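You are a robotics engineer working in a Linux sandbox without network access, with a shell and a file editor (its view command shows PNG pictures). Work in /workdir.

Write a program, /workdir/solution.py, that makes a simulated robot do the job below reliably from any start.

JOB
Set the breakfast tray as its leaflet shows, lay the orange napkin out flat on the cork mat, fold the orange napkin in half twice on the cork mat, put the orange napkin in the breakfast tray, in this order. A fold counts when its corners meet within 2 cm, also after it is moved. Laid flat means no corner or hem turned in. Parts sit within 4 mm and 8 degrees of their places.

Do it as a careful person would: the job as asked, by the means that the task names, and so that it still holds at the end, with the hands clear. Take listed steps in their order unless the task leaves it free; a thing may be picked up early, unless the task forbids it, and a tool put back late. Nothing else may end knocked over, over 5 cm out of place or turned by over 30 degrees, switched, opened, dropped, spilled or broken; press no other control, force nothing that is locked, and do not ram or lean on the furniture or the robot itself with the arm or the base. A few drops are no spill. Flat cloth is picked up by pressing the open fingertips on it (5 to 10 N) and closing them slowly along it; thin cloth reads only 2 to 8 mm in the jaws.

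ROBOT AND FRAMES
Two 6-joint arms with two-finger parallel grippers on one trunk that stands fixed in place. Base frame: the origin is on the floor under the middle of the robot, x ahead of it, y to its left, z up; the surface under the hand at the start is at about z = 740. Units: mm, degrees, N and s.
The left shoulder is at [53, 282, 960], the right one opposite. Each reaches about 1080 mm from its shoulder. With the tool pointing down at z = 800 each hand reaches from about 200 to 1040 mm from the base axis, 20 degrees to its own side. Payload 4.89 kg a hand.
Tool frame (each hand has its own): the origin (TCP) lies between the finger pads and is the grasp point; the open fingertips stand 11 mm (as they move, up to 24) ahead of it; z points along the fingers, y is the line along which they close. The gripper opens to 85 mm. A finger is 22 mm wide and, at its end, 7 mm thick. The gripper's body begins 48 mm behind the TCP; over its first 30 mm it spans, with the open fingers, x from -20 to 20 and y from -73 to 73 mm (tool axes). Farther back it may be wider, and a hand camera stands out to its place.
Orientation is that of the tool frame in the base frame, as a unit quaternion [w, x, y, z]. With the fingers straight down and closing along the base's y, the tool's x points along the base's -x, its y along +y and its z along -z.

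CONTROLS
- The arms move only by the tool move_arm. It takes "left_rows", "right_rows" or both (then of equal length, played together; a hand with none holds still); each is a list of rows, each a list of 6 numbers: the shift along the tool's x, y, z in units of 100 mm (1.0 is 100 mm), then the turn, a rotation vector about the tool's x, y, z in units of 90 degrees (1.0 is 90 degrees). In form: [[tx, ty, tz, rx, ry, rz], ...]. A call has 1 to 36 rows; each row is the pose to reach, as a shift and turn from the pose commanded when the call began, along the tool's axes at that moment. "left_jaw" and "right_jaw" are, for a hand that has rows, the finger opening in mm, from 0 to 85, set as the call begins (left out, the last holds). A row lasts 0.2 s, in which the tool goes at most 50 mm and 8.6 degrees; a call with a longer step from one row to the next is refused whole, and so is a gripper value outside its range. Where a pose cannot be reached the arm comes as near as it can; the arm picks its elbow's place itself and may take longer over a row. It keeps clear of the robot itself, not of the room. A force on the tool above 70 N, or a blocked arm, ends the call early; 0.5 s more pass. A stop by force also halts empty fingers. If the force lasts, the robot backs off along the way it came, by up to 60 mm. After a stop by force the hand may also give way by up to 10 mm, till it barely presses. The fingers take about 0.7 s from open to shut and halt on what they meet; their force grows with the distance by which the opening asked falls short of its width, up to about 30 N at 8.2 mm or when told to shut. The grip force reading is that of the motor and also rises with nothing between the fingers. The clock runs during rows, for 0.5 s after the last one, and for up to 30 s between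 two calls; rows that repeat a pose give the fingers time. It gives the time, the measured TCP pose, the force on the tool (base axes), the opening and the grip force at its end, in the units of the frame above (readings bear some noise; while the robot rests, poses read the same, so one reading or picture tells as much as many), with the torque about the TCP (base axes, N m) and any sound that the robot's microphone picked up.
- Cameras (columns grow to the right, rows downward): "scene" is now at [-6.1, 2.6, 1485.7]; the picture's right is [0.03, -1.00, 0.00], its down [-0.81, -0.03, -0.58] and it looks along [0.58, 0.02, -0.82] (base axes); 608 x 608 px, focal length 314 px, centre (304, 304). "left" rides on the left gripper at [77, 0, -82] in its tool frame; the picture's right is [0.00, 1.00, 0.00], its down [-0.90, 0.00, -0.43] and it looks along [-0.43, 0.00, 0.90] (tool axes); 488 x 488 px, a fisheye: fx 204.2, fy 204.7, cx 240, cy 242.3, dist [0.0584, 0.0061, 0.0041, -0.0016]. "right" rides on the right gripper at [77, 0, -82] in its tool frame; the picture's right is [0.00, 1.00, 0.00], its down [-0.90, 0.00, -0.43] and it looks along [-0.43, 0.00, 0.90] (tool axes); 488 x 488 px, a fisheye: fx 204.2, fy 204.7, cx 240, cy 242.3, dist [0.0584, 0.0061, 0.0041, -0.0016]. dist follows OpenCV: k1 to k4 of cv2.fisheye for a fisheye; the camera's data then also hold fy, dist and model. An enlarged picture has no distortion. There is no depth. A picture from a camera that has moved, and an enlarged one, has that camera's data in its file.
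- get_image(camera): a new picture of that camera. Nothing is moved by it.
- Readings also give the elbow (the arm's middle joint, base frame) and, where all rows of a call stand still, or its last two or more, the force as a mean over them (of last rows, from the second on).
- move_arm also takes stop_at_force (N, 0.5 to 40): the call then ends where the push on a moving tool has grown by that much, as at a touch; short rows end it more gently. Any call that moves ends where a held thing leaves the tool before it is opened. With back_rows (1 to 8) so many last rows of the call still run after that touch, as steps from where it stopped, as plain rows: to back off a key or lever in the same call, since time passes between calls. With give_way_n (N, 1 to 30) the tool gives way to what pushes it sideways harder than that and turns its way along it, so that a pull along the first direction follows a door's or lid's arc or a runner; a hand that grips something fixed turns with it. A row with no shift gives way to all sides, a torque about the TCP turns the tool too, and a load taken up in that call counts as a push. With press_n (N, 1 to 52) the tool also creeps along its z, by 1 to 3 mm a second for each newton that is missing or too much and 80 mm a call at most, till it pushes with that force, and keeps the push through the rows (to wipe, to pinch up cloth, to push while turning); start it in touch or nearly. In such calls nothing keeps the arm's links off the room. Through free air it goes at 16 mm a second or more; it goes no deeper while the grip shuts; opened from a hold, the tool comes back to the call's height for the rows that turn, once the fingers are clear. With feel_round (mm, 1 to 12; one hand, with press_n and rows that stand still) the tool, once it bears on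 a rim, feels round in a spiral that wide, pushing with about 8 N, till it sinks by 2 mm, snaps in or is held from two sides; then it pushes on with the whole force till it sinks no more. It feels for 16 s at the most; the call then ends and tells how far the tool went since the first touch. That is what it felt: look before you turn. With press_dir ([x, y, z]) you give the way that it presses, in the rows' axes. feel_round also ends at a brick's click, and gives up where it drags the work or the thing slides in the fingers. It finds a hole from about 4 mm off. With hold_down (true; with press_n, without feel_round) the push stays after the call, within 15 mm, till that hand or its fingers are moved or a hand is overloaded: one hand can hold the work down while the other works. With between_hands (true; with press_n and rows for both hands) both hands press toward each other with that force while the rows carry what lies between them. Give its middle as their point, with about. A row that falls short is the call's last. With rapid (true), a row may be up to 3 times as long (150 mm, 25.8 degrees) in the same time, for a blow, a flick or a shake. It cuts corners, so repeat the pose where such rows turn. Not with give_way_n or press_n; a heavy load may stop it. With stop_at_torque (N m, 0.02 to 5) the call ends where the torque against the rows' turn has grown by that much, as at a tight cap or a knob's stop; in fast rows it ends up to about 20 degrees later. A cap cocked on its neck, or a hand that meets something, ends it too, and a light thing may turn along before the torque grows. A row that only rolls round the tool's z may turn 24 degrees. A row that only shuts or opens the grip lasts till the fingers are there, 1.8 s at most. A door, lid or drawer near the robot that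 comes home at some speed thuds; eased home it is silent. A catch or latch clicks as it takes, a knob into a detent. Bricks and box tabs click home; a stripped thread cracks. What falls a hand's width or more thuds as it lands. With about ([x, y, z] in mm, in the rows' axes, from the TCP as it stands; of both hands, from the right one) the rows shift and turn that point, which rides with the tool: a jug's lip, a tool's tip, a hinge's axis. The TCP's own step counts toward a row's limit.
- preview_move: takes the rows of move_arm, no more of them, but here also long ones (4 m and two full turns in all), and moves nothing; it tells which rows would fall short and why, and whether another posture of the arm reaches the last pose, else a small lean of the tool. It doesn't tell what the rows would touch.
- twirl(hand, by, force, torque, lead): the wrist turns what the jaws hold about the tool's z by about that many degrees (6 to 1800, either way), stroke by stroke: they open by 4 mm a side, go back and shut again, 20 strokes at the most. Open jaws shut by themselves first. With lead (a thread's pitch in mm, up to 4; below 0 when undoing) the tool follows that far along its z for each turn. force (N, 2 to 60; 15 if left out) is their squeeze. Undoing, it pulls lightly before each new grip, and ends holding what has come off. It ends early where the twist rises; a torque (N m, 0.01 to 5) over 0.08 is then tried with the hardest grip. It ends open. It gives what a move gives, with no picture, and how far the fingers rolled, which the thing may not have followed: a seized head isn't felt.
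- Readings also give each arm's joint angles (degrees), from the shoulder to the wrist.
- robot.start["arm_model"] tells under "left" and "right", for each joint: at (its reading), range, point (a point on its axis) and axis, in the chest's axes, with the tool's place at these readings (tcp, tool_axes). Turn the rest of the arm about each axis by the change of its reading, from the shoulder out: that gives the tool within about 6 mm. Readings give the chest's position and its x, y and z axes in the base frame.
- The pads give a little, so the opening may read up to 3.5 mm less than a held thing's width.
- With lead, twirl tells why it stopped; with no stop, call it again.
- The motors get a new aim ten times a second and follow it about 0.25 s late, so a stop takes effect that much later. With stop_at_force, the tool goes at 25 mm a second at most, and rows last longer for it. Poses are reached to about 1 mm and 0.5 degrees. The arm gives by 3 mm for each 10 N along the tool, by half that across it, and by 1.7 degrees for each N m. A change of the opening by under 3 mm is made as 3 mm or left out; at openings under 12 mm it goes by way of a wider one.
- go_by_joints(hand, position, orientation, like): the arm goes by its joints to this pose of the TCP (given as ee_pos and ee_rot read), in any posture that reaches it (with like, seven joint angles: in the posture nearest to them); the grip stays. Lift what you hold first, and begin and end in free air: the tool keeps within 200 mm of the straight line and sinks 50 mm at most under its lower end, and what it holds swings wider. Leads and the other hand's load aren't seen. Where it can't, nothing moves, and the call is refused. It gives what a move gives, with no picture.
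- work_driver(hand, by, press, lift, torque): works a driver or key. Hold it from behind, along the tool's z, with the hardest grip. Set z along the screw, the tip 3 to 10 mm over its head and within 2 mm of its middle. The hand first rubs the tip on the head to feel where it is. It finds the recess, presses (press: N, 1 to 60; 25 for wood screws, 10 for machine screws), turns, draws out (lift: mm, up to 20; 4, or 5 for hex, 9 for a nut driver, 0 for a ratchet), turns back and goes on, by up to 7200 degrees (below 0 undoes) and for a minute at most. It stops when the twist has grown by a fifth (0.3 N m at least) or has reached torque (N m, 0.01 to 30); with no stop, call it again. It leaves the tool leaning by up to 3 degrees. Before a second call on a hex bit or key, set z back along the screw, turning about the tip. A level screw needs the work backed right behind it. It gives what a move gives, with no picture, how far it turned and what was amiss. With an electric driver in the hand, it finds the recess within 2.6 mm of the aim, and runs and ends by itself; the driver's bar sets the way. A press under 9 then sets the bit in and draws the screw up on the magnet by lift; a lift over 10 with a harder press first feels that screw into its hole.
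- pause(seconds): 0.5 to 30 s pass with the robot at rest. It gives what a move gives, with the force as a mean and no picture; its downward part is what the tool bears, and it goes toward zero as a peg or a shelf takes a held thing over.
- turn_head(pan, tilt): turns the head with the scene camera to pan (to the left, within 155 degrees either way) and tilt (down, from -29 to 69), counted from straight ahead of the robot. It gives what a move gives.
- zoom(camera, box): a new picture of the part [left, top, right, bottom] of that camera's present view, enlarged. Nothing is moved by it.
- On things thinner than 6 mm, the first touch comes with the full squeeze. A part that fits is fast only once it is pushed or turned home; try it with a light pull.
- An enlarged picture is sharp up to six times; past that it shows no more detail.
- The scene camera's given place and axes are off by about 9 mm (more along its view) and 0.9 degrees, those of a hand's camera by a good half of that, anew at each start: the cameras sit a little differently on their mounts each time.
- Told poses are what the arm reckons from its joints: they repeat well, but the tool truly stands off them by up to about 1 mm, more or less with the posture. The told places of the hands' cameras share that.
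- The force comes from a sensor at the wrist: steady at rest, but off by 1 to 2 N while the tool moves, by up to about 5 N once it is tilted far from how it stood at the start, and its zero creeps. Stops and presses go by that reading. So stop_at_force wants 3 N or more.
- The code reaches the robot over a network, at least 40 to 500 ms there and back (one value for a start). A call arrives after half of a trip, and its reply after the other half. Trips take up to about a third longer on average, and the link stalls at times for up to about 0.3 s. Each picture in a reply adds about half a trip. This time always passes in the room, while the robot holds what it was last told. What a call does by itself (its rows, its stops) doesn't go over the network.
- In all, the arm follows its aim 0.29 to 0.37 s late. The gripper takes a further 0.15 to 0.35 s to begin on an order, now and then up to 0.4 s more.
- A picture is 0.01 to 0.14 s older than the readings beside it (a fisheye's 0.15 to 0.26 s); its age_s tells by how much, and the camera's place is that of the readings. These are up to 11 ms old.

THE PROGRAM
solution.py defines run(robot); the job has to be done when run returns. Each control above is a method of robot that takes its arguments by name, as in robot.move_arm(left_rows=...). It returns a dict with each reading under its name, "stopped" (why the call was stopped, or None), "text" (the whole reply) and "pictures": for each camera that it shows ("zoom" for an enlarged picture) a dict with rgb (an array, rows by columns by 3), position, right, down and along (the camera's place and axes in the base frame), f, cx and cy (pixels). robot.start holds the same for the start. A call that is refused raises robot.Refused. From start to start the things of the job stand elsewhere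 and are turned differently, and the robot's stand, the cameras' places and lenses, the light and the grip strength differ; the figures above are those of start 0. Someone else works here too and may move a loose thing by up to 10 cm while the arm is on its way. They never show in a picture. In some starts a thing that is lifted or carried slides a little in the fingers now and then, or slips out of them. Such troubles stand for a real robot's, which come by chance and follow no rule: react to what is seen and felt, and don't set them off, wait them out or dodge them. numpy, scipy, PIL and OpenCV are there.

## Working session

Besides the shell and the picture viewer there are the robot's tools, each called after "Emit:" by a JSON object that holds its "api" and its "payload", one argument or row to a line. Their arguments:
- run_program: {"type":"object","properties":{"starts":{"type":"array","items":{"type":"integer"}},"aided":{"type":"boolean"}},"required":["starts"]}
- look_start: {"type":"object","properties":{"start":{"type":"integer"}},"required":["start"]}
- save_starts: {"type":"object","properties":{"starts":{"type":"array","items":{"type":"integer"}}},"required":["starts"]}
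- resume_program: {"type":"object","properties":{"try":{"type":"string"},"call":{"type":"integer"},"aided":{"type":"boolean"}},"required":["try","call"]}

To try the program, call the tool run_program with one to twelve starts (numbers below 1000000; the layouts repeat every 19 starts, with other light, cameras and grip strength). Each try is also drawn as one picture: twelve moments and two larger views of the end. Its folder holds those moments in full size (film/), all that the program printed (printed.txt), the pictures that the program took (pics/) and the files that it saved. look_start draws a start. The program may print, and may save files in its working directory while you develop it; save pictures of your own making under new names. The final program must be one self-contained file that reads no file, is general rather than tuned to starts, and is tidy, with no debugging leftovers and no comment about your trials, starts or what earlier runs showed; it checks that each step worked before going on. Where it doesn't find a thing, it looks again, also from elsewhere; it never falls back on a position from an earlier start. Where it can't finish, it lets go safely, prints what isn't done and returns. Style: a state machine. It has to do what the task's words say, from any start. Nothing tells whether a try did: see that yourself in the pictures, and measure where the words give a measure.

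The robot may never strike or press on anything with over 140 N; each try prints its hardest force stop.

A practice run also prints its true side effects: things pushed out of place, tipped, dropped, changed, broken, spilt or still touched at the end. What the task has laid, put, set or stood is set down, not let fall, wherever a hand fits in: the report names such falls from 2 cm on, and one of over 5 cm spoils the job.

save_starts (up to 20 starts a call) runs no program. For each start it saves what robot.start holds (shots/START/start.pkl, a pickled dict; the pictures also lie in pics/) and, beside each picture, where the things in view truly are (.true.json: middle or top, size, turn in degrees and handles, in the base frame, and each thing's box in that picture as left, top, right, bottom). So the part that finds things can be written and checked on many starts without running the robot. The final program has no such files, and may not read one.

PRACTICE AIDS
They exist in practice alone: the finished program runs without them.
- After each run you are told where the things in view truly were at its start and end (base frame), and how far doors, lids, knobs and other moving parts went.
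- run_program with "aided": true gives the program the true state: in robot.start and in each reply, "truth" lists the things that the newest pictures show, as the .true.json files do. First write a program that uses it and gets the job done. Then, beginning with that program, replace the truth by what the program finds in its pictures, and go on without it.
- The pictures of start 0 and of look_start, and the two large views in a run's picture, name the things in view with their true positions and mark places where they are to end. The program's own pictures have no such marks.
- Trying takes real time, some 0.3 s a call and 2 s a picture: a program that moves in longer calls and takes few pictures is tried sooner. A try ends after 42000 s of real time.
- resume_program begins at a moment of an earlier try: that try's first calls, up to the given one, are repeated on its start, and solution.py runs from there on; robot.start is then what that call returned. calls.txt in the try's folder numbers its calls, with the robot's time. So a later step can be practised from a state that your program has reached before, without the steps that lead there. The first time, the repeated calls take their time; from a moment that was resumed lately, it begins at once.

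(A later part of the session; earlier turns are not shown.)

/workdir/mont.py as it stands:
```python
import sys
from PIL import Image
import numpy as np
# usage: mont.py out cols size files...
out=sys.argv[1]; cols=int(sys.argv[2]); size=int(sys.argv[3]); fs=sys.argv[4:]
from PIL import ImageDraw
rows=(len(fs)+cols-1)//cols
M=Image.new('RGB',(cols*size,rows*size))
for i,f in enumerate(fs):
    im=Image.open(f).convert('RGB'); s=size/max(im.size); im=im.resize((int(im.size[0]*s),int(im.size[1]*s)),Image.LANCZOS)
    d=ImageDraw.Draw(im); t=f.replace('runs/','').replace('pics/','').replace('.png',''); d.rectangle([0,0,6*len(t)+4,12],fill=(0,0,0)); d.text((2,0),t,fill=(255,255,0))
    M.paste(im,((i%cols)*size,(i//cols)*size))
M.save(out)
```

```bash
cd /workdir/dev && cat dbg.py e7.py e6.py res.py t9.py; cat ../mk ../rs ../lg ../sm.py
```

```text
# ---- dev logging
import time, pickle, traceback
np.set_printoptions(precision=1, suppress=True, linewidth=200)
T0=time.time()
def LOG(*a):
    with open('log.txt','a') as f: print(*a,file=f)
class Spy:
    def __init__(s,r):
        s._r=r; s.start=r.start; s.Refused=r.Refused; s.n=0; s.truth=r.start.get('truth'); s.t=0; s.npic=0
        if 'left_ee_pos' not in s.start: s.start=s.pause(seconds=0.5)
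    def thing(s,n,key='centre'): return next((t for t in s.truth or [] if t['name']==n and key in t),None)
    def __getattr__(s,name):
        def call(**k):
            r=getattr(s._r,name)(**k); s.n+=1; s.t=r.get('time_s',s.t)
            if r.get('truth'): s.truth=r['truth']
            m=f"  [{s.n} {s.t}s r{time.time()-T0:.0f}] {name} "+' '.join(f"{a.replace('left','l').replace('right','r')}={len(v) if a.endswith('rows') else (round(v,1) if isinstance(v,float) else v)}" for a,v in k.items() if a!='box')
            for h in SIDE:
                if h+'_rows' in k and h+'_ee_pos' in r: m+=f" | {h[0]} {r[h+'_ee_pos']} o{r[h+'_opening']} g{r[h+'_gripper_force']} F{r[h+'_ft_force']}"+(f" M{r[h+'_moment']}" if STATE[0]=='seat_part' else '')
            if r['pictures']: s.npic+=1; m+=f' PIC{s.npic}'
            for l in r['text'].split('\n'):
                if not l.startswith(('time_s','left_','right_','chest','head','left joints','right joints','taken')) and 'has an f' not in l and l.strip(): m+='\n     TEXT '+l[:200]
            t=s.thing('orange napkin')
            if t and t.get('own_corners')!=s.__dict__.get('last'):
                s.last=t.get('own_corners'); m+=f"\n     nap {[[int(v) for v in c] for c in t['own_corners']]} {t.get('lies_open')} {t.get('top_z')}"
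            LOG(m); return r
        return call
def traced(name,fmt=str):
    f=globals()[name]
    def g(*a,**k):
        r=f(*a,**k); LOG('    ->',name,fmt(r)); return r
    globals()[name]=g
traced('find_things',lambda r:[(t.kind,np.round(t.foot,1).tolist()) for t in r]); traced('triangulate'); traced('paleness')
traced('refine_slab',lambda r:(np.round(r[0].place,2).tolist(),round(r[1],2)))
def _cal(r):
    pickle.dump((r[0],r[1].place,r[2].place),open('cal.pkl','wb')); return ({k:np.round(v,3).tolist() for k,v in r[0].items()},np.round(r[1].place,2).tolist(),np.round(r[2].place,2).tolist(),round(r[3],2))
traced('calibrate',_cal)
def drive(job,state,until=(),limit=1e9):
    try:
        while state is not None and state.__name__ not in until and job.body.robot.t<limit:
            LOG('STATE',state.__name__); STATE[0]=state.__name__; n=state.__name__; state=state()
            if n.startswith(('fold_','check_s','inspect')) and job.cloth:
                report(job,n)
                if not n.startswith('ins'):
                    h=min(SIDE,key=lambda h:job.body.pose(h).p[2])
                    for p in ([np.array(job.body.robot.thing('orange napkin')['own_corners'][0])] if n!='fold_once' and job.body.robot.truth else []):
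                        v=job.body.zoom(h,circle(p,60)); NPIC[0]+=1; cv2.imwrite('c%02dz.jpg'%NPIC[0],v.rgb[...,::-1])
    except Exception:
        LOG(traceback.format_exc()); print(traceback.format_exc()[-200:])
    return state

NPIC=[0]; STATE=['']
_fc=find_cloth
def find_cloth(view,around,half):
    cl=_fc(view,around,half); im=view.rgb.copy(); NPIC[0]+=1
    if cl:
        for c in cl.corners():
            a,b=np.int32(view.project(np.array([c.tip,c.tip-12*heading(c.inward)])))
            cv2.line(im,a,b,(0,255,0),2); cv2.putText(im,'%d'%c.angle,b,0,.6,(255,255,255),2)
        LOG('    -> cloth',NPIC[0],'area %.3f'%(cl.area/NAPKIN_SIDE**2),[(np.round(c.tip[:2]).tolist(),int(c.angle)) for c in cl.corners()] if half>100 else '')
    cv2.putText(im,STATE[0],(5,480),0,.8,(255,255,0),2)
    cv2.imwrite('c%02d%s.jpg'%(NPIC[0],'w' if half>100 else 'h'),im[...,::-1]); return cl

def snap(job,p,r=60):
    v=job.body.zoom('scene',circle(p,r)); NPIC[0]+=1; cv2.imwrite('c%02ds.jpg'%NPIC[0],v.rgb[...,::-1])
def report(job,what):
    t=job.body.robot.thing('orange napkin'); cl=job.cloth; f=cl.frame()
    m=f"RESULT {what} sides {norm(f-np.roll(f,1,0))} gaps {np.array([cl.gap_to(p) for p in f])}"
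    if t:
        C=np.array(t['own_corners']); m+=f" | open {t['lies_open']} top {t['top_z']} z {C[:,2]} d01,12,23,30,02,13 {np.array([norm(C[a]-C[b]) for a,b in ((0,1),(1,2),(2,3),(3,0),(0,2),(1,3))])}"
    LOG(m)
_tt=ClothHandling.tauten
def _tauten(job):
    g=_tt(job); LOG('    -> TAUT gain %.0f span %.0f'%(g,norm(job.holds['left'].tip-job.holds['right'].tip)),job.body.readings['left_ft_force'],job.body.readings['right_ft_force']); return g
ClothHandling.tauten=_tauten
_c=ClothHandling.carry
def _carry(job,*a,**k):
    if STATE[0] in('fold_twice',): snap(job,job.holds['right'].tip,130)
    r=_c(job,*a,**k)
    if STATE[0] in('fold_twice','serve'): snap(job,job.holds['right'].tip,130)
    return r
ClothHandling.carry=_carry
def run(robot):
    spy,job=resumed(robot); job.expected=job.mat.point(0,0,MAT_Z); job.cloth=job.watch(job.expected,250); report(job,'start')
    for n in ('fold_once','take_corners','fold_twice','serve','check_served'):
        LOG('STATE',n); STATE[0]=n; s=getattr(job,n)(); LOG('  next',s and s.__name__)
        if n not in ('take_corners','serve'): report(job,n)
        if n=='take_corners':
            snap(job,job.body.fingertips('right'),70)
            if not job.gripping(): break
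def run(robot):
    spy=Spy(robot); job=NapkinServing(Body(spy)); job.waiting=[]
    s=drive(job,job.find_mat,limit=300)
    drive(job,s,until=('take_heap','take_edge','take_sides'),limit=420)

def resumed(robot,cls=None):
    spy=Spy(robot); job=(cls or NapkinServing)(Body(spy)); job.waiting=[]
    e={k:np.array(v) for k,v in {'left': [2.6750894361227395, -0.9233425884278805, -10.740588339715313, -0.003352161522099167, -0.22692307094504016, -0.051109202949520566], 'right': [-1.536243118712423, 5.111071084477496, -6.811327581333424, -0.186464065760729, -0.12368000397143877, -0.12495905741121566], 'scene': [-6.782132941601113, -2.9433540001425014, -3.5184896604116327, 0.26329378491459593, -0.12829150348879154, -0.03948961195872138]}.items()}
    job.body.errors.update(e); job.mat=Slab(MAT_SIZE,*[763.263832032416, 123.6796621891394, -0.23879987546645728]); job.tray=Slab(TRAY_SIZE,*[787.3186375149425, -261.70445680285604, -0.21277565749200955]); job.facing=0.7*job.mat.yaw
    pickle.dump((e,job.mat.place,job.tray.place),open('cal.pkl','wb'))
    for h in SIDE:
        if 0.4<job.body.opening(h)<12:
            p=job.body.pose(h); job.holds[h]=Hold(p.p+24*p.R[:,2],wrap(yaw_of(p)))
    job.cloth=Cloth(circle(job.mat.point(0,0,MAT_Z),100)); job.napkin=job.cloth.centre
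    return spy,job
exec(open('/workdir/dev/tl.py').read())
class Fake:
    def __init__(s):
        s.P={h:Pose(vec(600,300*SIDE[h],1050),tool_down(0)) for h in SIDE}; s.o=dict.fromkeys(SIDE,85.); s.start=s.read(); s.bad=0; s.lean=0
    def read(s):
        r={'head pan, tilt':[0,0],'stopped':None}
        for h,p in s.P.items():
            r[h+'_ee_pos']=p.p; r[h+'_ee_rot']=np.roll(Rotation.from_matrix(p.R).as_quat(),1); r[h+'_opening']=s.o[h]; r[h+'_gripper_force']=20
        return r
    def move_arm(s,**k):
        for h in SIDE:
            if h+'_rows' in k:
                p=last=s.P[h]
                for r in np.array(k[h+'_rows']):
                    q=Pose(p.p+p.R@r[:3]*100,p.R@Rotation.from_rotvec(r[3:]*np.pi/2).as_matrix())
                    assert norm(q.p-last.p)<50.01 and turn_between(q,last)<8.6
                    s.bad+=not reaches(h,q); last=q; s.lean=max(s.lean,np.degrees(np.arccos(min(1,-q.R[2,2]))))
                s.P[h]=q
                if h+'_jaw' in k: s.o[h]=max(2,k[h+'_jaw'])
        return s.read()
def rect(c,a,b,yaw): return Cloth(np.array([Slab((1,1,1),c[0],c[1],yaw).point(i*a/2,j*b/2,MAT_Z) for i,j in ((1,1),(-1,1),(-1,-1),(1,-1))]))
for m in ((463,125,0),(613,-25,0),(713,125,0),(813,175,0),(663,-486,-45)):
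    f=Fake(); j=NapkinServing(Body(f)); j.mat=Slab(MAT_SIZE,*m); j.tray=Slab(TRAY_SIZE,*j.mat.point(25,-385)[:2],m[2]); j.facing=.7*m[2]; print(m)
    _lay=j.lay
    def lay(*a,**k): print(' [',j.mat.local(a[0]).round(),a[1]-m[2],end=']'); return _lay(*a,**k)
    j.lay=lay; _w=j.watch
    class V: pass
    j.body.zoom=lambda *a:None
    shape=[None]
    def find_cloth(v,c,h): return shape[0](c)
    j.cloth=rect(j.mat.point(0,300),150,150,0); last=[0]
    def way(): return wayv[0]
    wayv=[0]
    def lay2(*a,**k): wayv[0]=a[1]; return lay(*a,**k)
    j.lay=lay2
    sq=lambda c:rect(c,292,292,m[2])
    for st,w in (('take_heap',0),('draw_out',lambda c:rect(c,130,130,way()+45)),('take_edge',0),('draw_out',lambda c:rect(c,150,150,way()+45)),('take_edge',0),
        ('lay_across',lambda c:rect(c,170,170,way()+45)),('take_next_edge',0),('lay_across',lambda c:rect(c,220,292,way())),('inspect_napkin',lambda c:rect(c,220,292,way())),('take_sides',0),
        ('spread',lambda c:rect(j.mat.point(-140,0),180,292,m[2])),('slide_back',0),('inspect_napkin',sq),('fold_once',lambda c:rect(c,150,292,way())),('take_corners',lambda c:j.cloth),('fold_twice',lambda c:rect(c,146,146,way())),('serve',0),('check_served',lambda c:rect(c,146,146,m[2]))):
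        shape[0]=w; f.bad=f.lean=0; t0=time.time(); print(' ',st[-6:],end=''); n=getattr(j,st)(); print('','BAD%d'%f.bad if f.bad else '','lean%d'%f.lean if f.lean>1 else '','%.0fs'%(time.time()-t0) if time.time()-t0>1 else '',end=';')
    print()
#!/bin/bash
cd /workdir/dev; cat "$@" > ../solution.py; python3 -m py_compile ../solution.py; date
#!/bin/bash
# ./rs TRYDIR driver.py : builds solution.py for resume_program with that try's calibration
cd /workdir
python3 - "$1" <<'P'
import pickle,sys
e,m,t=pickle.load(open('runs/%s/cal.pkl'%sys.argv[1],'rb'))
open('dev/res.py','w').write(f'''
def resumed(robot,cls=None):
    spy=Spy(robot); job=(cls or NapkinServing)(Body(spy)); job.waiting=[]
    e={{k:np.array(v) for k,v in {({k:v.tolist() for k,v in e.items()})}.items()}}
    job.body.errors.update(e); job.mat=Slab(MAT_SIZE,*{m.tolist()}); job.tray=Slab(TRAY_SIZE,*{t.tolist()}); job.facing=0.7*job.mat.yaw
    pickle.dump((e,job.mat.place,job.tray.place),open('cal.pkl','wb'))
    for h in SIDE:
        if 0.4<job.body.opening(h)<12:
            p=job.body.pose(h); job.holds[h]=Hold(p.p+24*p.R[:,2],wrap(yaw_of(p)))
    job.cloth=Cloth(circle(job.mat.point(0,0,MAT_Z),100)); job.napkin=job.cloth.centre
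    return spy,job
''')
P
./mk p1_base.py p2_see.py p3_parts.py p4_cloth.py p5_body.py p6_tray.py p7_napkin.py dbg.py res.py $2
#!/bin/bash
cut -c1-220 runs/$1/log.txt | sed 's/F\[[^]]*\]//g; s/move_arm//; s/_rows//g; s/\.[0-9]\([],]\)/\1/g; s/, /,/g; s/ r[0-9]*\]/]/; s/  */ /g' | grep -v -E 'camera=|stops so far'
import sys,glob,re
# compact story of each try: states, pinch readings, openness
for d in sorted(glob.glob('runs/%s_*'%sys.argv[1]),key=lambda d:int(re.findall(r'start(\d+)',d)[0])):
    o=[]; op=''; last=''
    for l in open(d+'/log.txt'):
        if l.startswith('STATE'): o.append((op and '(%s)'%op[1:])+' '+l.split()[1]); op=''
        elif 'jaw=0.0' in l and 'press_n' in l:
            if min(map(float,re.findall(r' o(-?[\d.]+)',l)))<1: o.append('[miss]')
        elif l.startswith('     nap'): op=l.split()[-2]
        elif l.startswith('RESULT') and 'd01' in l and 'inspect' not in l:
            v=sorted(map(float,l.rsplit('[',1)[1].strip(']\n').split())); o.append('{%.0f,%.0f}'%(v[0],v[1]) if 'once' in l else '{%.0f}'%v[-1])
        elif 'TEXT' in l and ('left the' in l or 'reach' in l or 'short' in l or 'stopped' in l.lower()): o.append('!'+('L' if 'left the' in l else 'R' if 'reach' in l else 'S'))
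        elif 'Error' in l or 'Stuck' in l: o.append(l.strip()[:80])
        if l.startswith('  ['): last=l.split(']')[0]
    print(d[5:],last,''.join(o).replace('inspect_napkin','INS').replace('take_','').replace('draw_out','draw').replace(' find_mat','').replace(' find_tray','').replace(' calibrate_cameras','').replace('_napkin','').replace('_part',''))
```

```bash
cd /workdir && ./rs 010_start0 e7.py
```

```text
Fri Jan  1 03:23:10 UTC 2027
```

Emit:
{"api": "resume_program", "payload": {
  "try": "010_start0",
  "call": 61,
  "aided": true
}}

```text
start 0: the program ran to its end; ended at 229 s after 39 calls; force stops 0; side effects: none; picture: runs/039_start0/film.png
truly, at the start (base frame, mm): egg cup middle [620.0, -327.0, 763.0], turned -99.0 degrees; boiled egg middle [646.0, -480.0, 767.0], turned 27.0 degrees; salt pot middle [620.0, -168.0, 768.0], turned 9.0 degrees; pepper pot middle [616.0, -104.0, 768.0], turned 99.0 degrees; little jam jar middle [578.0, -243.0, 762.0], turned 9.0 degrees; orange napkin middle [728.0, 420.0, 760.0], its own corners [[690.0, 433.0, 743.0], [741.0, 335.0, 743.0], [768.0, 535.0, 752.0], [696.0, 510.0, 740.0]], 22% lying open; cork mat top [763.0, 125.0, 743.0], turned -90.0 degrees; breakfast tray top [788.0, -220.0, 746.0], turned -90.0 degrees; egg ring middle [606.0, -402.0, 746.0], turned -90.0 degrees; breakfast tray middle [788.0, -260.0, 752.0], turned -90.0 degrees
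truly, at the end (base frame, mm): egg cup middle [620.0, -327.0, 763.0], turned -99.0 degrees; boiled egg middle [646.0, -480.0, 767.0], turned 27.0 degrees; salt pot middle [620.0, -168.0, 768.0], turned 9.0 degrees; pepper pot middle [616.0, -104.0, 768.0], turned 99.0 degrees; little jam jar middle [578.0, -243.0, 762.0], turned 9.0 degrees; orange napkin middle [742.0, 9.0, 749.0], its own corners [[818.0, -100.0, 764.0], [594.0, 66.0, 744.0], [592.0, 56.0, 752.0], [815.0, -130.0, 763.0]], 47% lying open; cork mat top [763.0, 125.0, 743.0], turned -90.0 degrees; breakfast tray top [785.0, -214.0, 746.0], turned -89.0 degrees; breakfast tray leaflet middle [1066.0, -170.0, 873.0], turned -90.0 degrees; breakfast tray middle [786.0, -254.0, 752.0], turned -89.0 degrees; egg ring middle [606.0, -402.0, 746.0], turned -90.0 degrees
```

```bash
cd /workdir && ls runs | tail -3 && ./lg 039_start0; ls runs/039_start0
```

```text
038_start33
038_start35
039_start0
 [1 145.2s] r=6 r_jaw=85.0 l=6 l_jaw=85.0 | l [834,94,1040] o85.3 g0.0 | r [457,-582,1120] o85.3 g0.1 
 nap [[887,-9,753],[895,278,749],[599,276,744],[604,-11,744]] 0.98 753.0
 -> cloth 1 area 1.004 [([890,-11],97),([894,281],92),([602,275],88),([605,-9],95)]
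RESULT start sides [290. 297.2 298.1 285] gaps [4. 4.9 0.6 3] | open 0.98 top 753.0 z [753. 749. 744. 744.] d01,12,23,30,02,13 [287.1 296. 287. 283.2 405.3 410]
STATE fold_once
 [4 152.4s] l=23 l_jaw=42.0 r=23 r_jaw=42.0 | l [744,270,809] o42.4 g0.1 | r [742,-6,808] o42.4 g0.1 
 [5 153.7s] l=2 r=2 | l [744,270,771] o42.4 g0.0 | r [740,-5,770] o42.4 g0.1 
 [6 155.2s] press_n=7.0 l=3 r=3 | l [744,270,766] o42.8 g1.4 | r [740,-4,766] o42.8 g1.0 
 [7 157.8s] press_n=7.0 l=3 l_jaw=14.0 r=3 r_jaw=14.0 | l [744,270,768] o12.4 g1.1 | r [741,-4,768] o14.5 g0.8 
 nap [[878,-9,754],[880,280,749],[615,282,744],[616,-12,744]] 0.92 758.0
 [8 164.1s] l=3 l_jaw=0.0 r=3 r_jaw=0.0 | l [745,269,768] o4.4 g3.5 | r [740,-4,768] o2.1 g9.6 
 nap [[877,-8,754],[877,280,749],[615,279,744],[623,-13,744]] 0.89 759.0
 [9 165.6s] l=3 r=3 | l [743,269,855] o2.1 g30.1 | r [741,-5,854] o2.1 g9.8 
 nap [[839,-2,752],[827,284,750],[655,273,744],[679,-17,744]] 0.59 844.0
 [10 169.1s] l=13 r=13 | l [547,9,915] o2.1 g29.7 | r [744,-185,917] o2.1 g9.3 
 nap [[760,-163,755],[557,34,761],[542,3,757],[735,-198,776]] 0.13 906.0
 [11 172.0s] r=10 l=10 | l [665,125,791] o2.1 g30.1 | r [858,-69,792] o2.1 g9.1 
 nap [[787,-127,756],[579,53,744],[572,39,751],[781,-155,747]] 0.45 781.0
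 [12 174.0s] r=5 l=5 | l [690,149,773] o2.1 g29.7 | r [884,-45,773] o2.1 g9.3 
 nap [[818,-106,765],[594,67,745],[593,57,752],[816,-123,790]] 0.46 790.0
 [13 176.0s] l=2 l_jaw=52.0 r=2 r_jaw=52.0 | l [690,149,772] o52.5 g0.2 | r [884,-45,773] o52.5 g0.1 
 nap [[818,-106,765],[594,66,744],[592,56,752],[815,-124,789]] 0.47 789.0
 [14 177.5s] l=3 r=3 | l [690,149,830] o52.5 g0.1 | r [884,-45,829] o52.5 g0.0 
 [15 183.2s] r=23 r_jaw=85.0 l=23 l_jaw=85.0 | l [798,-14,997] o85.3 g0.0 | r [479,-560,1108] o85.3 g0.0 
 [16 185.0s] r=5 l=5 | l [802,-21,1003] o85.3 g0.1 | r [457,-582,1120] o85.3 g0.2 
 -> cloth 2 area 0.491 [([826,-143],90),([899,-47],86),([695,166],84),([591,58],92)]
 next inspect_napkin
RESULT fold_once sides [320.2 130.5 286. 149] gaps [13.9 8. 0.4 6] | open 0.47 top 789.0 z [765. 744. 752. 789.] d01,12,23,30,02,13 [283.2 13. 289. 30.1 278.4 294]
STATE take_corners
 [18 190.5s] l=20 l_jaw=85.0 r=20 r_jaw=85.0 | l [458,578,1118] o85.3 g0.1 | r [892,-130,872] o85.3 g0.0 
 -> cloth 3 area 0.104 [([814,-121],109),([890,-52],93),([741,-78],69)]
 [21 195.1s] l=13 l_jaw=36.0 r=13 r_jaw=36.0 | l [458,579,1120] o35.9 g0.0 | r [838,-127,825] o35.9 g0.0 
 [22 197.1s] r=6 | r [822,-111,785] o35.9 g0.0 
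 nap [[818,-106,765],[594,66,744],[592,56,752],[814,-124,788]] 0.47 788.0
 [23 198.8s] r=1 r_jaw=0.0 | r [823,-110,787] o2.3 g30.2 
 nap [[815,-98,771],[594,66,744],[592,56,752],[814,-123,789]] 0.46 789.0
 next fold_twice
STATE fold_twice
 [26 205.5s] l=23 l_jaw=44.0 | l [844,-4,888] o44.1 g0.0 
 [27 207.6s] l=6 | l [876,-34,809] o44.1 g0.0 
 [28 208.9s] l=2 | l [887,-24,772] o44.1 g0.0 
 [29 210.3s] press_n=7.0 l=3 | l [889,-23,767] o44.7 g1.3 
 [30 211.8s] press_n=7.0 l=3 l_jaw=29.3 | l [886,-18,769] o30.9 g3.6 
 [31 213.3s] press_n=7.0 l=3 l_jaw=14.7 | l [881,-12,769] o16.0 g3.1 
 [32 214.8s] l=3 l_jaw=0.0 | l [875,-7,769] o0.0 g24.7 
 next inspect_napkin
RESULT fold_twice sides [320.2 130.5 286. 149] gaps [13.9 8. 0.4 6] | open 0.46 top 789.0 z [771. 744. 752. 789.] d01,12,23,30,02,13 [276.5 13. 287.6 30.8 271.7 293]
STATE serve
 [33 216.9s] r=13 r_jaw=44.0 | r [819,-111,859] o44.1 g0.1 
 TEXT right hand out of reach,approached as far as the arm can: row 3 (row 3: the arm would meet the other arm; short by 18.0 mm and 0.0 degrees)
 nap [[818,-100,765],[594,66,744],[592,56,752],[816,-128,780]] 0.47 780.0
 [34 218.0s] r=11 | r [819,-111,860] o44.1 g0.1 
 TEXT right hand out of reach,approached as far as the arm can: row 1 (row 1: the arm would meet the other arm; short by 20.0 mm and 0.0 degrees)
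 [35 219.4s] r=3 | r [818,-111,793] o44.1 g0.0 
 nap [[818,-100,763],[594,66,744],[592,56,752],[814,-123,747]] 0.47 770.0
 [36 221.7s] l=2 l_jaw=52.0 r=2 r_jaw=52.0 | l [875,-6,768] o52.5 g0.0 | r [819,-111,793] o52.1 g0.1 
 nap [[818,-100,764],[594,66,744],[592,56,752],[814,-124,748]] 0.47 770.0
 [37 223.4s] l=4 r=4 | l [874,-5,824] o52.7 g0.1 | r [819,-111,829] o52.1 g0.1 
 nap [[818,-100,764],[594,66,744],[592,56,752],[815,-130,762]] 0.47 772.0
 next check_served
STATE check_served
 [38 228.1s] r=19 r_jaw=85.0 l=19 l_jaw=85.0 | l [813,-27,932] o85.3 g0.1 | r [459,-583,1121] o85.3 g0.1 
 nap [[818,-100,764],[594,66,744],[592,56,752],[815,-130,763]] 0.47 772.0
 -> cloth 5 area 0.495 [([819,-140],107),([899,-45],89),([694,167],83),([590,58],92)]
 next inspect_napkin
RESULT check_served sides [318.3 130.6 290. 149] gaps [17.2 4. 0.3 5] | open 0.47 top 772.0 z [764. 744. 752. 763.] d01,12,23,30,02,13 [279.5 13. 290.6 30.2 274.9 296. ]
c01w.jpg
c02w.jpg
c03w.jpg
c04s.jpg
c05w.jpg
cal.pkl
calls.txt
film
film.png
log.txt
pics
printed.txt
solution.py
```

```bash
cd /workdir && python3 mont.py pics/m.png 2 600 runs/039_start0/c02w.jpg runs/039_start0/c03w.jpg runs/039_start0/c04s.jpg runs/039_start0/c05w.jpg
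```

```text
(no output)
```

View /workdir/pics/m.png

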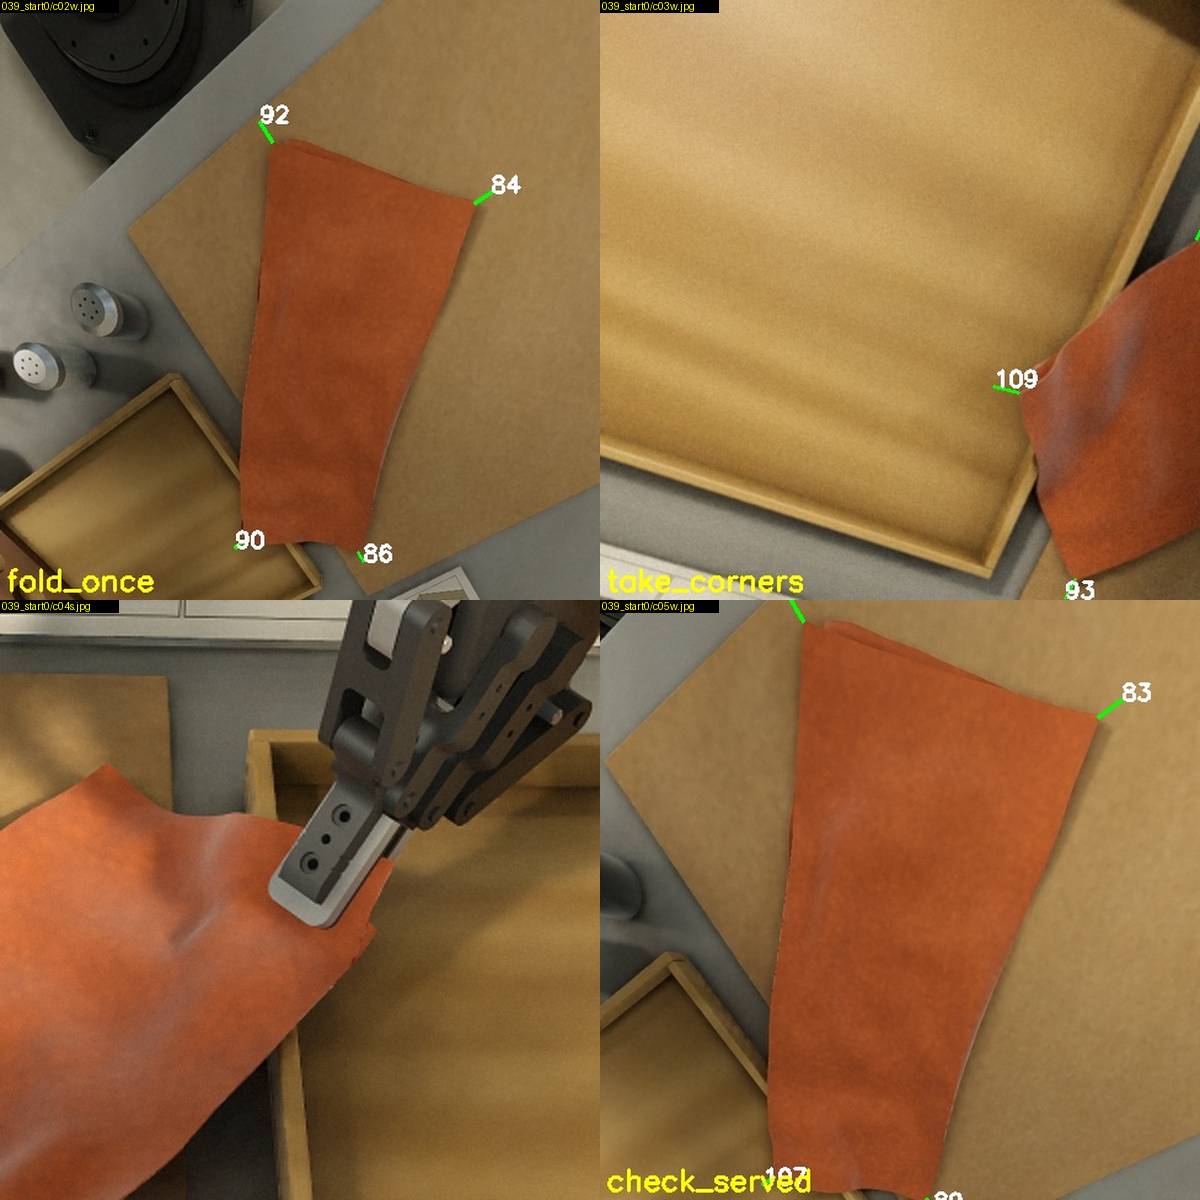

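```bash
cd /workdir; cp dev/p7_napkin.py dev/old_p7f.txt; sed -n '/^class NapkinServing/,$p' dev/old_p7d.txt; grep -n "Pinch(" dev/old_p7d.txt; ./lg 020_start0 | head -70; ls runs/020_start0
```

```text
class NapkinServing(NapkinSpreading):
    """States that fold the napkin and put it in the tray."""

    def __init__(self, body):
        super().__init__(body)
        self.closed_side = None

    def fold_once(self):
        """Pinches up both ends of the fold line, and lays the two hanging halves down on each other."""
        middles = self.cloth.sides().mean(1)
        ends = min((self.share_out(line) for line in (middles[0::2], middles[1::2])), key=self.effort)
        across = ends["left"] - ends["right"]
        inset, half = 7.0, NAPKIN_SIDE / 2

        def cost(lay):
            crease = lay[0] + half * heading(lay[1])
            overhang = self.mat.outside_by(Slab((half, NAPKIN_SIDE, 0), *(lay[0] + crease)[:2] / 2, lay[1]).vertices())
            return (self.lay_effort(*lay) + 4 * self.effort({"right": crease}) + 30 * max(overhang.max() + 15, 0)
                    + 0.3 * abs(self.tray.local(crease)[0]) + 1000 * max(heading(lay[1]) @ self.tray.left, 0)
                    + 200 * heading(lay[1]) @ heading(self.creased_side))

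        forward = self.mat.yaw + 90 * round(wrap(bearing(across) - 90 - self.mat.yaw) / 90)
        lay = min(((self.mat.point(*spot, MAT_Z), way, norm(across) - 2 * inset, half - RIDGE, 70)
                   for spot in itertools.product(range(-160, 161, 20), repeat=2) for way in (forward, forward + 180)),
                  key=cost)
        tail, way = lay[:2]
        closing = way + wrap(bearing(across) - 90 - way, 180.0)
        grips = {hand: Corner(end - SIDE[hand] * inset * unit(across) - LOWER_HALF_EXTRA / 2 * heading(closing), closing)
                 for hand, end in ends.items()}
        if not (self.pinch(grips, ON_TOP) and self.lay(*lay)):
            return self.inspect_napkin
        self.release()
        self.closed_side, self.expected = heading(way), tail + half / 2 * heading(way)
        self.cloth = self.watch(self.expected, 210)
        folded = self.cloth and self.cloth.measures((half - 9, half + 6), (NAPKIN_SIDE - 11, NAPKIN_SIDE + 14), 12)
        return self.fold_twice if folded else self.inspect_napkin

    def fold_twice(self):
        """Takes one end of the folded strip by its middle, and turns it over onto the other end."""
        ends = sorted(self.cloth.sides(), key=lambda side: norm(side[1] - side[0]))[:2]
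        ends = [side[np.argsort(side @ self.closed_side)] for side in ends]
        first, last = sorted((self.cloth.edge(side, 68) for side in ends),
                             key=lambda edge: (self.tray.left + 0.3 * self.tray.ahead) @ edge.tip)
        goal = last.tip + (gathered(ALL_LAYERS_AT_EDGE) - FLAP_OVERSHOOT) * heading(last.inward)
        hand = self.best_hand(first.tip, goal)
        if not self.pinch({hand: first}, ALL_LAYERS_AT_EDGE):
            return self.inspect_napkin
        start, yaw = self.holds[hand]
        arc = [{hand: Hold(start + share * (goal - start) + height * UP, yaw)}
               for share, height in ((0.08, 30), (0.35, 95), (0.6, 100), (0.8, 60), (0.95, 25), (1, 8), (1, 8))]
        if not (self.carry(arc[:1], 100) and self.carry(arc[1:4], 100) and self.carry(arc[4:], 80)):
            return self.inspect_napkin
        self.release()
        self.closed_side = unit(self.closed_side + heading(last.inward))
        self.expected = last.tip + NAPKIN_SIDE / 4 * heading(last.inward)
        self.flatten(hand, min(self.cloth.frame(), key=lambda corner: corner @ self.closed_side))
        return self.check_square

    def flatten(self, hand, corner):
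        """Brushes the loose corners outward with shut fingers, and presses them down."""
        out = bearing(-self.closed_side)
        start = Hold(corner - 70 * heading(out), turned_to(bearing(corner - shoulder(hand)), out))
        self.body.travel({hand: leaning(hand, Hold(start.tip + 35 * UP, start.yaw))}, HOVER_Z - 50, jaws=0)
        self.stroke({hand: start}, {hand: out}, 63, 6, 0)
        self.body.stay([hand], 8, press_n=PINCH_FORCE)
        self.body.move({hand: [self.body.raised(hand, HOVER_Z - 70)]}, speed=60)

    def is_square(self):
        side = (NAPKIN_SIDE / 2 - 12, NAPKIN_SIDE / 2 + 12)
        return self.cloth is not None and self.cloth.measures(side, side, 16)

    def check_square(self):
        self.cloth = self.watch(self.expected, 160)
        return self.serve if self.is_square() else self.inspect_napkin

    def serve(self):
        """Draws the folded napkin by its closed corner, low over the rim and into the tray."""
        self.attempt("put the napkin in the tray", 6)
        frame = self.cloth.frame()
        corner = self.cloth.corner_between(*np.roll(frame, 1 - np.argmax(frame @ self.closed_side), axis=0)[:3])
        if self.pinch({"right": corner}, ALL_LAYERS_AT_CORNER):
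            start, yaw = self.holds["right"]
            final_yaw = yaw + wrap(self.tray.yaw + 90 - corner.inward)
            stages = [{"right": Hold(self.tray.point(0, left, MAT_Z + height), final_yaw)}
                      for left, height in ((270, 45), (120, 45), (40, 40), (-30, 12))
                      if left < max(self.tray.local(start)[1] - 50, 0)]
            if self.carry([self.lifted(20)], 100) and self.carry(stages, 80):
                self.closed_side = -self.tray.left
            self.expected = at_height(self.body.pose("right").p - 65 * self.closed_side, TRAY_FLOOR_Z)
        self.release()
        return self.check_served

    def check_served(self):
        self.cloth = self.watch(self.expected, 160)
        if not self.is_square():
            return self.inspect_napkin
        return self.serve if self.tray.outside_by(self.cloth.outline).max() > 0 else None
8:ON_TOP = Pinch(42.0, 0.0, False)
9:AT_CORNER = Pinch(52.0, 20.0, False)
10:ALL_LAYERS_AT_EDGE = Pinch(40.0, 15.5, True)
11:ALL_LAYERS_AT_CORNER = Pinch(48.0, 19.5, True)
 nap [[592,49,744],[794,259,745],[794,264,751],[586,57,745]] 0.5 757.0
TEST 40 7 3 1.5
 [2 184.9s] l=21 l_jaw=40.0 r=21 r_jaw=40.0 | l [459,580,1119] o40.3 g0.1 | r [644,16,796] o40.3 g0.1 
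 [3 186.2s] r=2 | r [646,15,770] o40.3 g0.1 
 [4 187.6s] press_n=7 r=3 | r [646,15,766] o40.7 g1.4 
 [5 189.1s] press_n=7 r=3 r_jaw=26.7 | r [651,20,767] o27.5 g0.6 
 nap [[601,40,744],[794,259,745],[794,263,750],[590,54,744]] 0.49 757.0
 [6 191.1s] press_n=7 r=3 r_jaw=13.3 | r [656,25,768] o12.8 g0.6 
 nap [[608,36,746],[793,258,745],[793,263,750],[595,49,744]] 0.48 761.0
 [7 192.6s] press_n=7 r=3 r_jaw=0.0 | r [660,29,768] o5.2 g5.5 
 nap [[619,33,752],[793,258,745],[793,263,751],[601,46,744]] 0.47 767.0
 [8 194.5s] r=2 | r [672,43,793] o3.1 g29.8 
 nap [[634,44,771],[794,258,745],[793,263,751],[612,55,773]] 0.45 790.0
 [11 198.5s] r=11 | r [783,154,826] o3.1 g30.2 
 nap [[749,153,801],[794,258,745],[794,263,751],[722,163,811]] 0.28 820.0
 nap [[749,153,801],[794,258,745],[794,263,751],[722,163,810]] 0.28 820.0
 [13 201.2s] r=7 | r [812,184,777] o3.1 g29.7 
 nap [[776,188,752],[794,258,745],[794,263,751],[752,201,759]] 0.26 772.0
 nap [[776,188,752],[794,258,745],[794,263,751],[752,202,759]] 0.26 772.0
 [15 204.2s] r=1 r_jaw=50.0 | r [811,184,778] o50.4 g0.1 
 nap [[801,249,759],[794,259,744],[794,263,748],[796,266,756]] 0.27 765.0
 [16 205.8s] r=4 | r [811,184,834] o50.4 g0.1 
 [18 212.1s] r=25 r_jaw=85.0 l=25 l_jaw=85.0 | l [868,133,917] o84.8 g0.1 | r [459,-581,1124] o85.3 g0.1 
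 -> cloth 5 area 0.267 [([689,167],89),([798,269],89),([899,159],85),([793,58],89)]
RESULT x sides [144.1 150.4 155.7 151] gaps [1.9 4.1 1.6 0] | open 0.27 top 765.0 z [759. 744. 748. 756.] d01,12,23,30,02,13 [19.3 5.7 8.8 18. 19.1 14. ]
c01s.jpg
c02s.jpg
c03s.jpg
c04s.jpg
c05w.jpg
cal.pkl
calls.txt
film
film.png
log.txt
pics
printed.txt
solution.py
```

```bash
cd /workdir && sed -n '/^def resumed/,$p' runs/020_start0/solution.py | tail -n +12; sed -n '/^class NapkinServing/,/def fold_twice/p' dev/old_p7e.txt | head -60; python3 sm.py 035
```

```text
def sweep(job,gs,op=40,F=7,steps=3,tilt=1.5,z=MAT_Z):
    b=job.body; LOG('TEST',op,F,steps,tilt)
    yaw={h:turned_to(g.yaw,g.inward) for h,g in gs.items()}
    R={h:spin(heading(g.inward-90),tilt*g.share)@spin(heading(yaw[h]-90),g.splay)@tool_down(yaw[h]) for h,g in gs.items()}
    tip={h:at_height(g.centre,z) for h,g in gs.items()}
    P=lambda h,up:Pose(tip[h]-tip_length(op)*R[h][:,2]+(up+11*abs(R[h][2,0]))*UP,R[h])
    job.approach({h:P(h,30) for h in gs},op)
    b.move({h:[P(h,5)] for h in gs},speed=70)
    b.stay(gs,3,press_n=F)
    for k in range(1,steps+1):
        b._call({h:[np.r_[(g.share*op/2/steps*heading(g.inward))@R[h]/100*s,0,0,0] for s in (.3,.7,1)] for h,g in gs.items()},op*(1-k/steps),press_n=F)
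    job.holds.update({h:Hold(tip[h]+g.share*op/2*heading(g.inward),yaw[h],g.splay) for h,g in gs.items()})
def run(robot):
    spy,job=resumed(robot); b=job.body
    b.look('left')
    C,E,C2,E2=vec(588,54,MAT_Z),vec(686,-49,MAT_Z),vec(794,262,MAT_Z),vec(899,157,MAT_Z)
    way=45.; a=unit(C-E)
    sweep(job,{'right':G(C-68*a+16*heading(way),way,-45)})
    s0=job.holds['right'].tip; s1=C2-68*a-36*heading(way)
    st=lambda s,z:{'right':Hold(s0+s*(s1-s0)+z*UP,-45.)}
    job.carry([st(.08,30)],100); snap(job,(C+E)/2+30*heading(way)+20*UP,100)
    job.carry([st(.35,95),st(.6,100),st(.8,60)],100); snap(job,(C2+E2)/2-60*heading(way),130)
    job.carry([st(.95,25),st(1,8),st(1,8)],80); snap(job,(C2+E2)/2-60*heading(way),130)
    job.holds={}
    b.stay(['right'],jaws=50)
    b.move({'right':[b.shifted('right',60*UP)]},speed=80); snap(job,(C2+E2)/2-60*heading(way),110)
    job.cloth=job.watch((C2+E2)/2-70*heading(way),150); report(job,'x')
class NapkinServing(NapkinSpreading):
    """States that fold the napkin and put it in the tray."""

    def __init__(self, body):
        super().__init__(body)
        self.closed_side = None

    def fold(self, edges, lower_extra, rate, tilted=None):
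        """Pinches up both ends of a fold line, and lays the two hanging halves down on each other.

        rate(middle, way) tells how badly a place suits the next step.
        """
        across, half = edges["left"].tip - edges["right"].tip, NAPKIN_SIDE / 2

        def laying(middle, way):
            return middle - half / 2 * heading(way), way, norm(across), half - RIDGE, 70

        def cost(option):
            middle, way = option
            margin = self.mat.outside_by(Slab((half, norm(across), 0), *middle[:2], way).vertices()).max()
            ends = self.abreast(middle, way, half)
            return (self.lay_effort(*laying(middle, way)) + rate(middle, way) + 0.2 * margin + 100 * max(margin + 22, 0)
                    + 0.4 * abs(wrap(bearing(ends["left"] - ends["right"]) - bearing(across))))

        spots = itertools.product((-75, -45, -15, 0, 15, 45, 75), repeat=2)
        self.expected, way = min(((self.mat.point(*spot, MAT_Z), self.mat.yaw + turn)
                                  for spot in spots for turn in range(0, 360, 15)), key=cost)
        sense = np.sign((self.abreast(self.expected, way, half)["left"] - self.expected) @ heading(way + 90))
        leading = bearing(across) - 90 * sense
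        grips = {hand: Corner(edge.tip - lower_extra / 2 * heading(leading), leading) for hand, edge in edges.items()}
        if self.pinch(grips, tilted=tilted):
            self.lay(*laying(self.expected, way))
        self.release()
        self.cloth = self.watch(self.expected, norm(across) / 2 + 80)
        self.closed_side = heading(way - 45 * sense * SIDE.get(tilted, 0))

    def fold_once(self):
        def rate(middle, way):
            ends = self.abreast(middle - 20 * heading(way), way + 90, NAPKIN_SIDE / 2 + 40)
            return 3 * self.effort(ends) + 30 * heading(way) @ self.mat.left + 60 * (heading(way) @ self.mat.ahead < 0)

        middles, half = [beside(middle) for middle in self.cloth.middles()], NAPKIN_SIDE / 2
        edges = min((self.share_out(line, lambda edge: edge.tip) for line in (middles[0::2], middles[1::2])),
                    key=lambda edges: self.effort({hand: edge.tip for hand, edge in edges.items()}))
        self.fold(edges, LOWER_HALF_EXTRA + LOWER_HEM_SHOWING, rate)
        folded = self.cloth and self.cloth.measures((half - 9, half + 12), (NAPKIN_SIDE - 11, NAPKIN_SIDE + 16), 14)
        return self.fold_twice if folded else self.inspect_napkin

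    def fold_twice(self):
035_start0   [143 356.8s r2309 (.22) choose find INS heap(.23) draw(.32) edge(.3) draw(.42) edge(.41) lay_across!S(.59) INS(.61) sides(.57) spread!S(.67) slide_back(.97) INS sides(.91) spread!S(.67) slide_back(.98) INS fold_once{2,6}(.49) fold_twice{120}(.29) INS
035_start1   [125 319.0s r2040 (.2) choose find INS heap(.22) draw(.32) edge(.31) draw(.43) edge(.42) lay_across!S(.57) next_edge(.54) lay_across!S(.71) INS(.71) sides(.67) spread!S(.61) slide_back(.99) INS sides(.89) spread!S(.61) slide_back(.99) INS
035_start2   [134 375.3s r3316 (.19) choose find INS heap(.19) draw(.3) edge(.29) draw(.34) edge(.34) draw(.4) edge(.39) lay_across!S(.48) next_edge(.47) lay_across!S(.48) next_edge(.48) lay_across!S(.43) next_edge(.41) lay_across!S(.39) next_edge(.36) lay_across!S(.4) next_edge INS
035_start3   [156 389.5s r2590 (.26) choose find INS heap(.25) draw(.27) edge(.27) draw(.37) edge(.36) draw(.42) edge(.41) lay_across!S(.63) INS(.63) sides(.6) spread!S(.59) slide_back(.95) INS sides(.9) spread!S(.61) slide_back(.98) INS fold_once{9,18}(.49) fold_twice{143}(.3) INS
035_start4   [160 429.9s r3275 (.23) choose find INS heap(.24) draw(.33) edge(.32) draw(.57) edge(.56) lay_across!S(.54) next_edge(.52) lay_across!S(.61) next_edge(.58) lay_across!S(.46) next_edge(.44) lay_across!S(.75) INS(.75) sides(.67) spread!S(.61) slide_back(.99) INS fold_once{6,7}(.51) fold_twice{96}
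035_start5   [126 308.8s r2031 (.18) choose find INS heap(.19) draw(.24) edge(.24) draw(.47) edge(.46) lay_across!S(.52) next_edge(.5) lay_across!S(.71) INS(.72) sides(.62) spread!S(.62) slide_back(.99) INS sides(.88) spread!L(.67) INS(.67) heap(.64) draw
035_start7   [125 311.8s r2232 (.22) choose find INS heap(.24) draw(.26) edge(.25) draw(.58) edge(.56) lay_across!S(.56) next_edge(.55) lay_across!S(.73) INS(.74) sides(.66) spread!S(.62) slide_back(.98) INS sides(.89) spread!S(.62) slide_back(.99) INS
035_start9   [116 320.8s r2480 (.19) choose find INS heap(.18) draw(.38) edge(.37) draw(.47) edge(.47) lay_across!S(.62) INS(.63) heap(.62) draw(.37) edge(.35) draw(.32) edge(.3) draw(.33) edge(.31) lay_across!S(.59) INS
035_start10   [132 317.0s r2018 (.17) choose find INS heap(.18) draw(.25) edge(.25) draw(.4) edge(.38) lay_across!S(.63) INS(.65) sides(.6) spread!S!R(.64) INS!R(.63) sides!S(.58) INS(.59) sides(.53) INS(.54) sides(.49) INS(.51) sides(.5) spread!S!R(.55) INS!R(.63) sides(.59) INS
035_start11   [125 333.9s r2412 (.2) choose find INS heap(.18) draw(.24) edge(.22) draw(.44) edge(.43) lay_across!S(.45) next_edge(.44) lay_across!S(.75) INS(.76) sides(.71) spread!S(.6) slide_back(.97) INS sides(.89) spread!S(.64) slide_back(.97) INS
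035_start13   [127 334.2s r3188 (.18) choose find INS heap(.17) draw(.21) edge(.2) draw(.17) edge(.15) draw(.16) edge(.14) draw(.16) edge(.15) draw(.21) edge(.2) draw(.17) edge(.17) draw(.2) edge(.19) draw
035_start15   [178 406.5s r2705 (.19) choose find INS heap(.18) draw(.3) edge(.28) draw(.37) edge(.37) draw(.52) edge(.51) lay_across!S(.62) INS(.62) sides(.57) spread!S(.63) slide_back(.96) INS sides(.89) spread!S(.64) slide_back(.96) INS sides(.9) spread!S(.63) slide_back(.97) INS fold_once{10,11}(.5) fold_twice{145}(.33) INS
```

```bash
cd /workdir; python3 mont.py pics/m.png 5 320 runs/035_start13/c*w.jpg; python3 mont.py pics/m2.png 4 380 runs/035_start2/c*w.jpg
```

```text
(no output)
```

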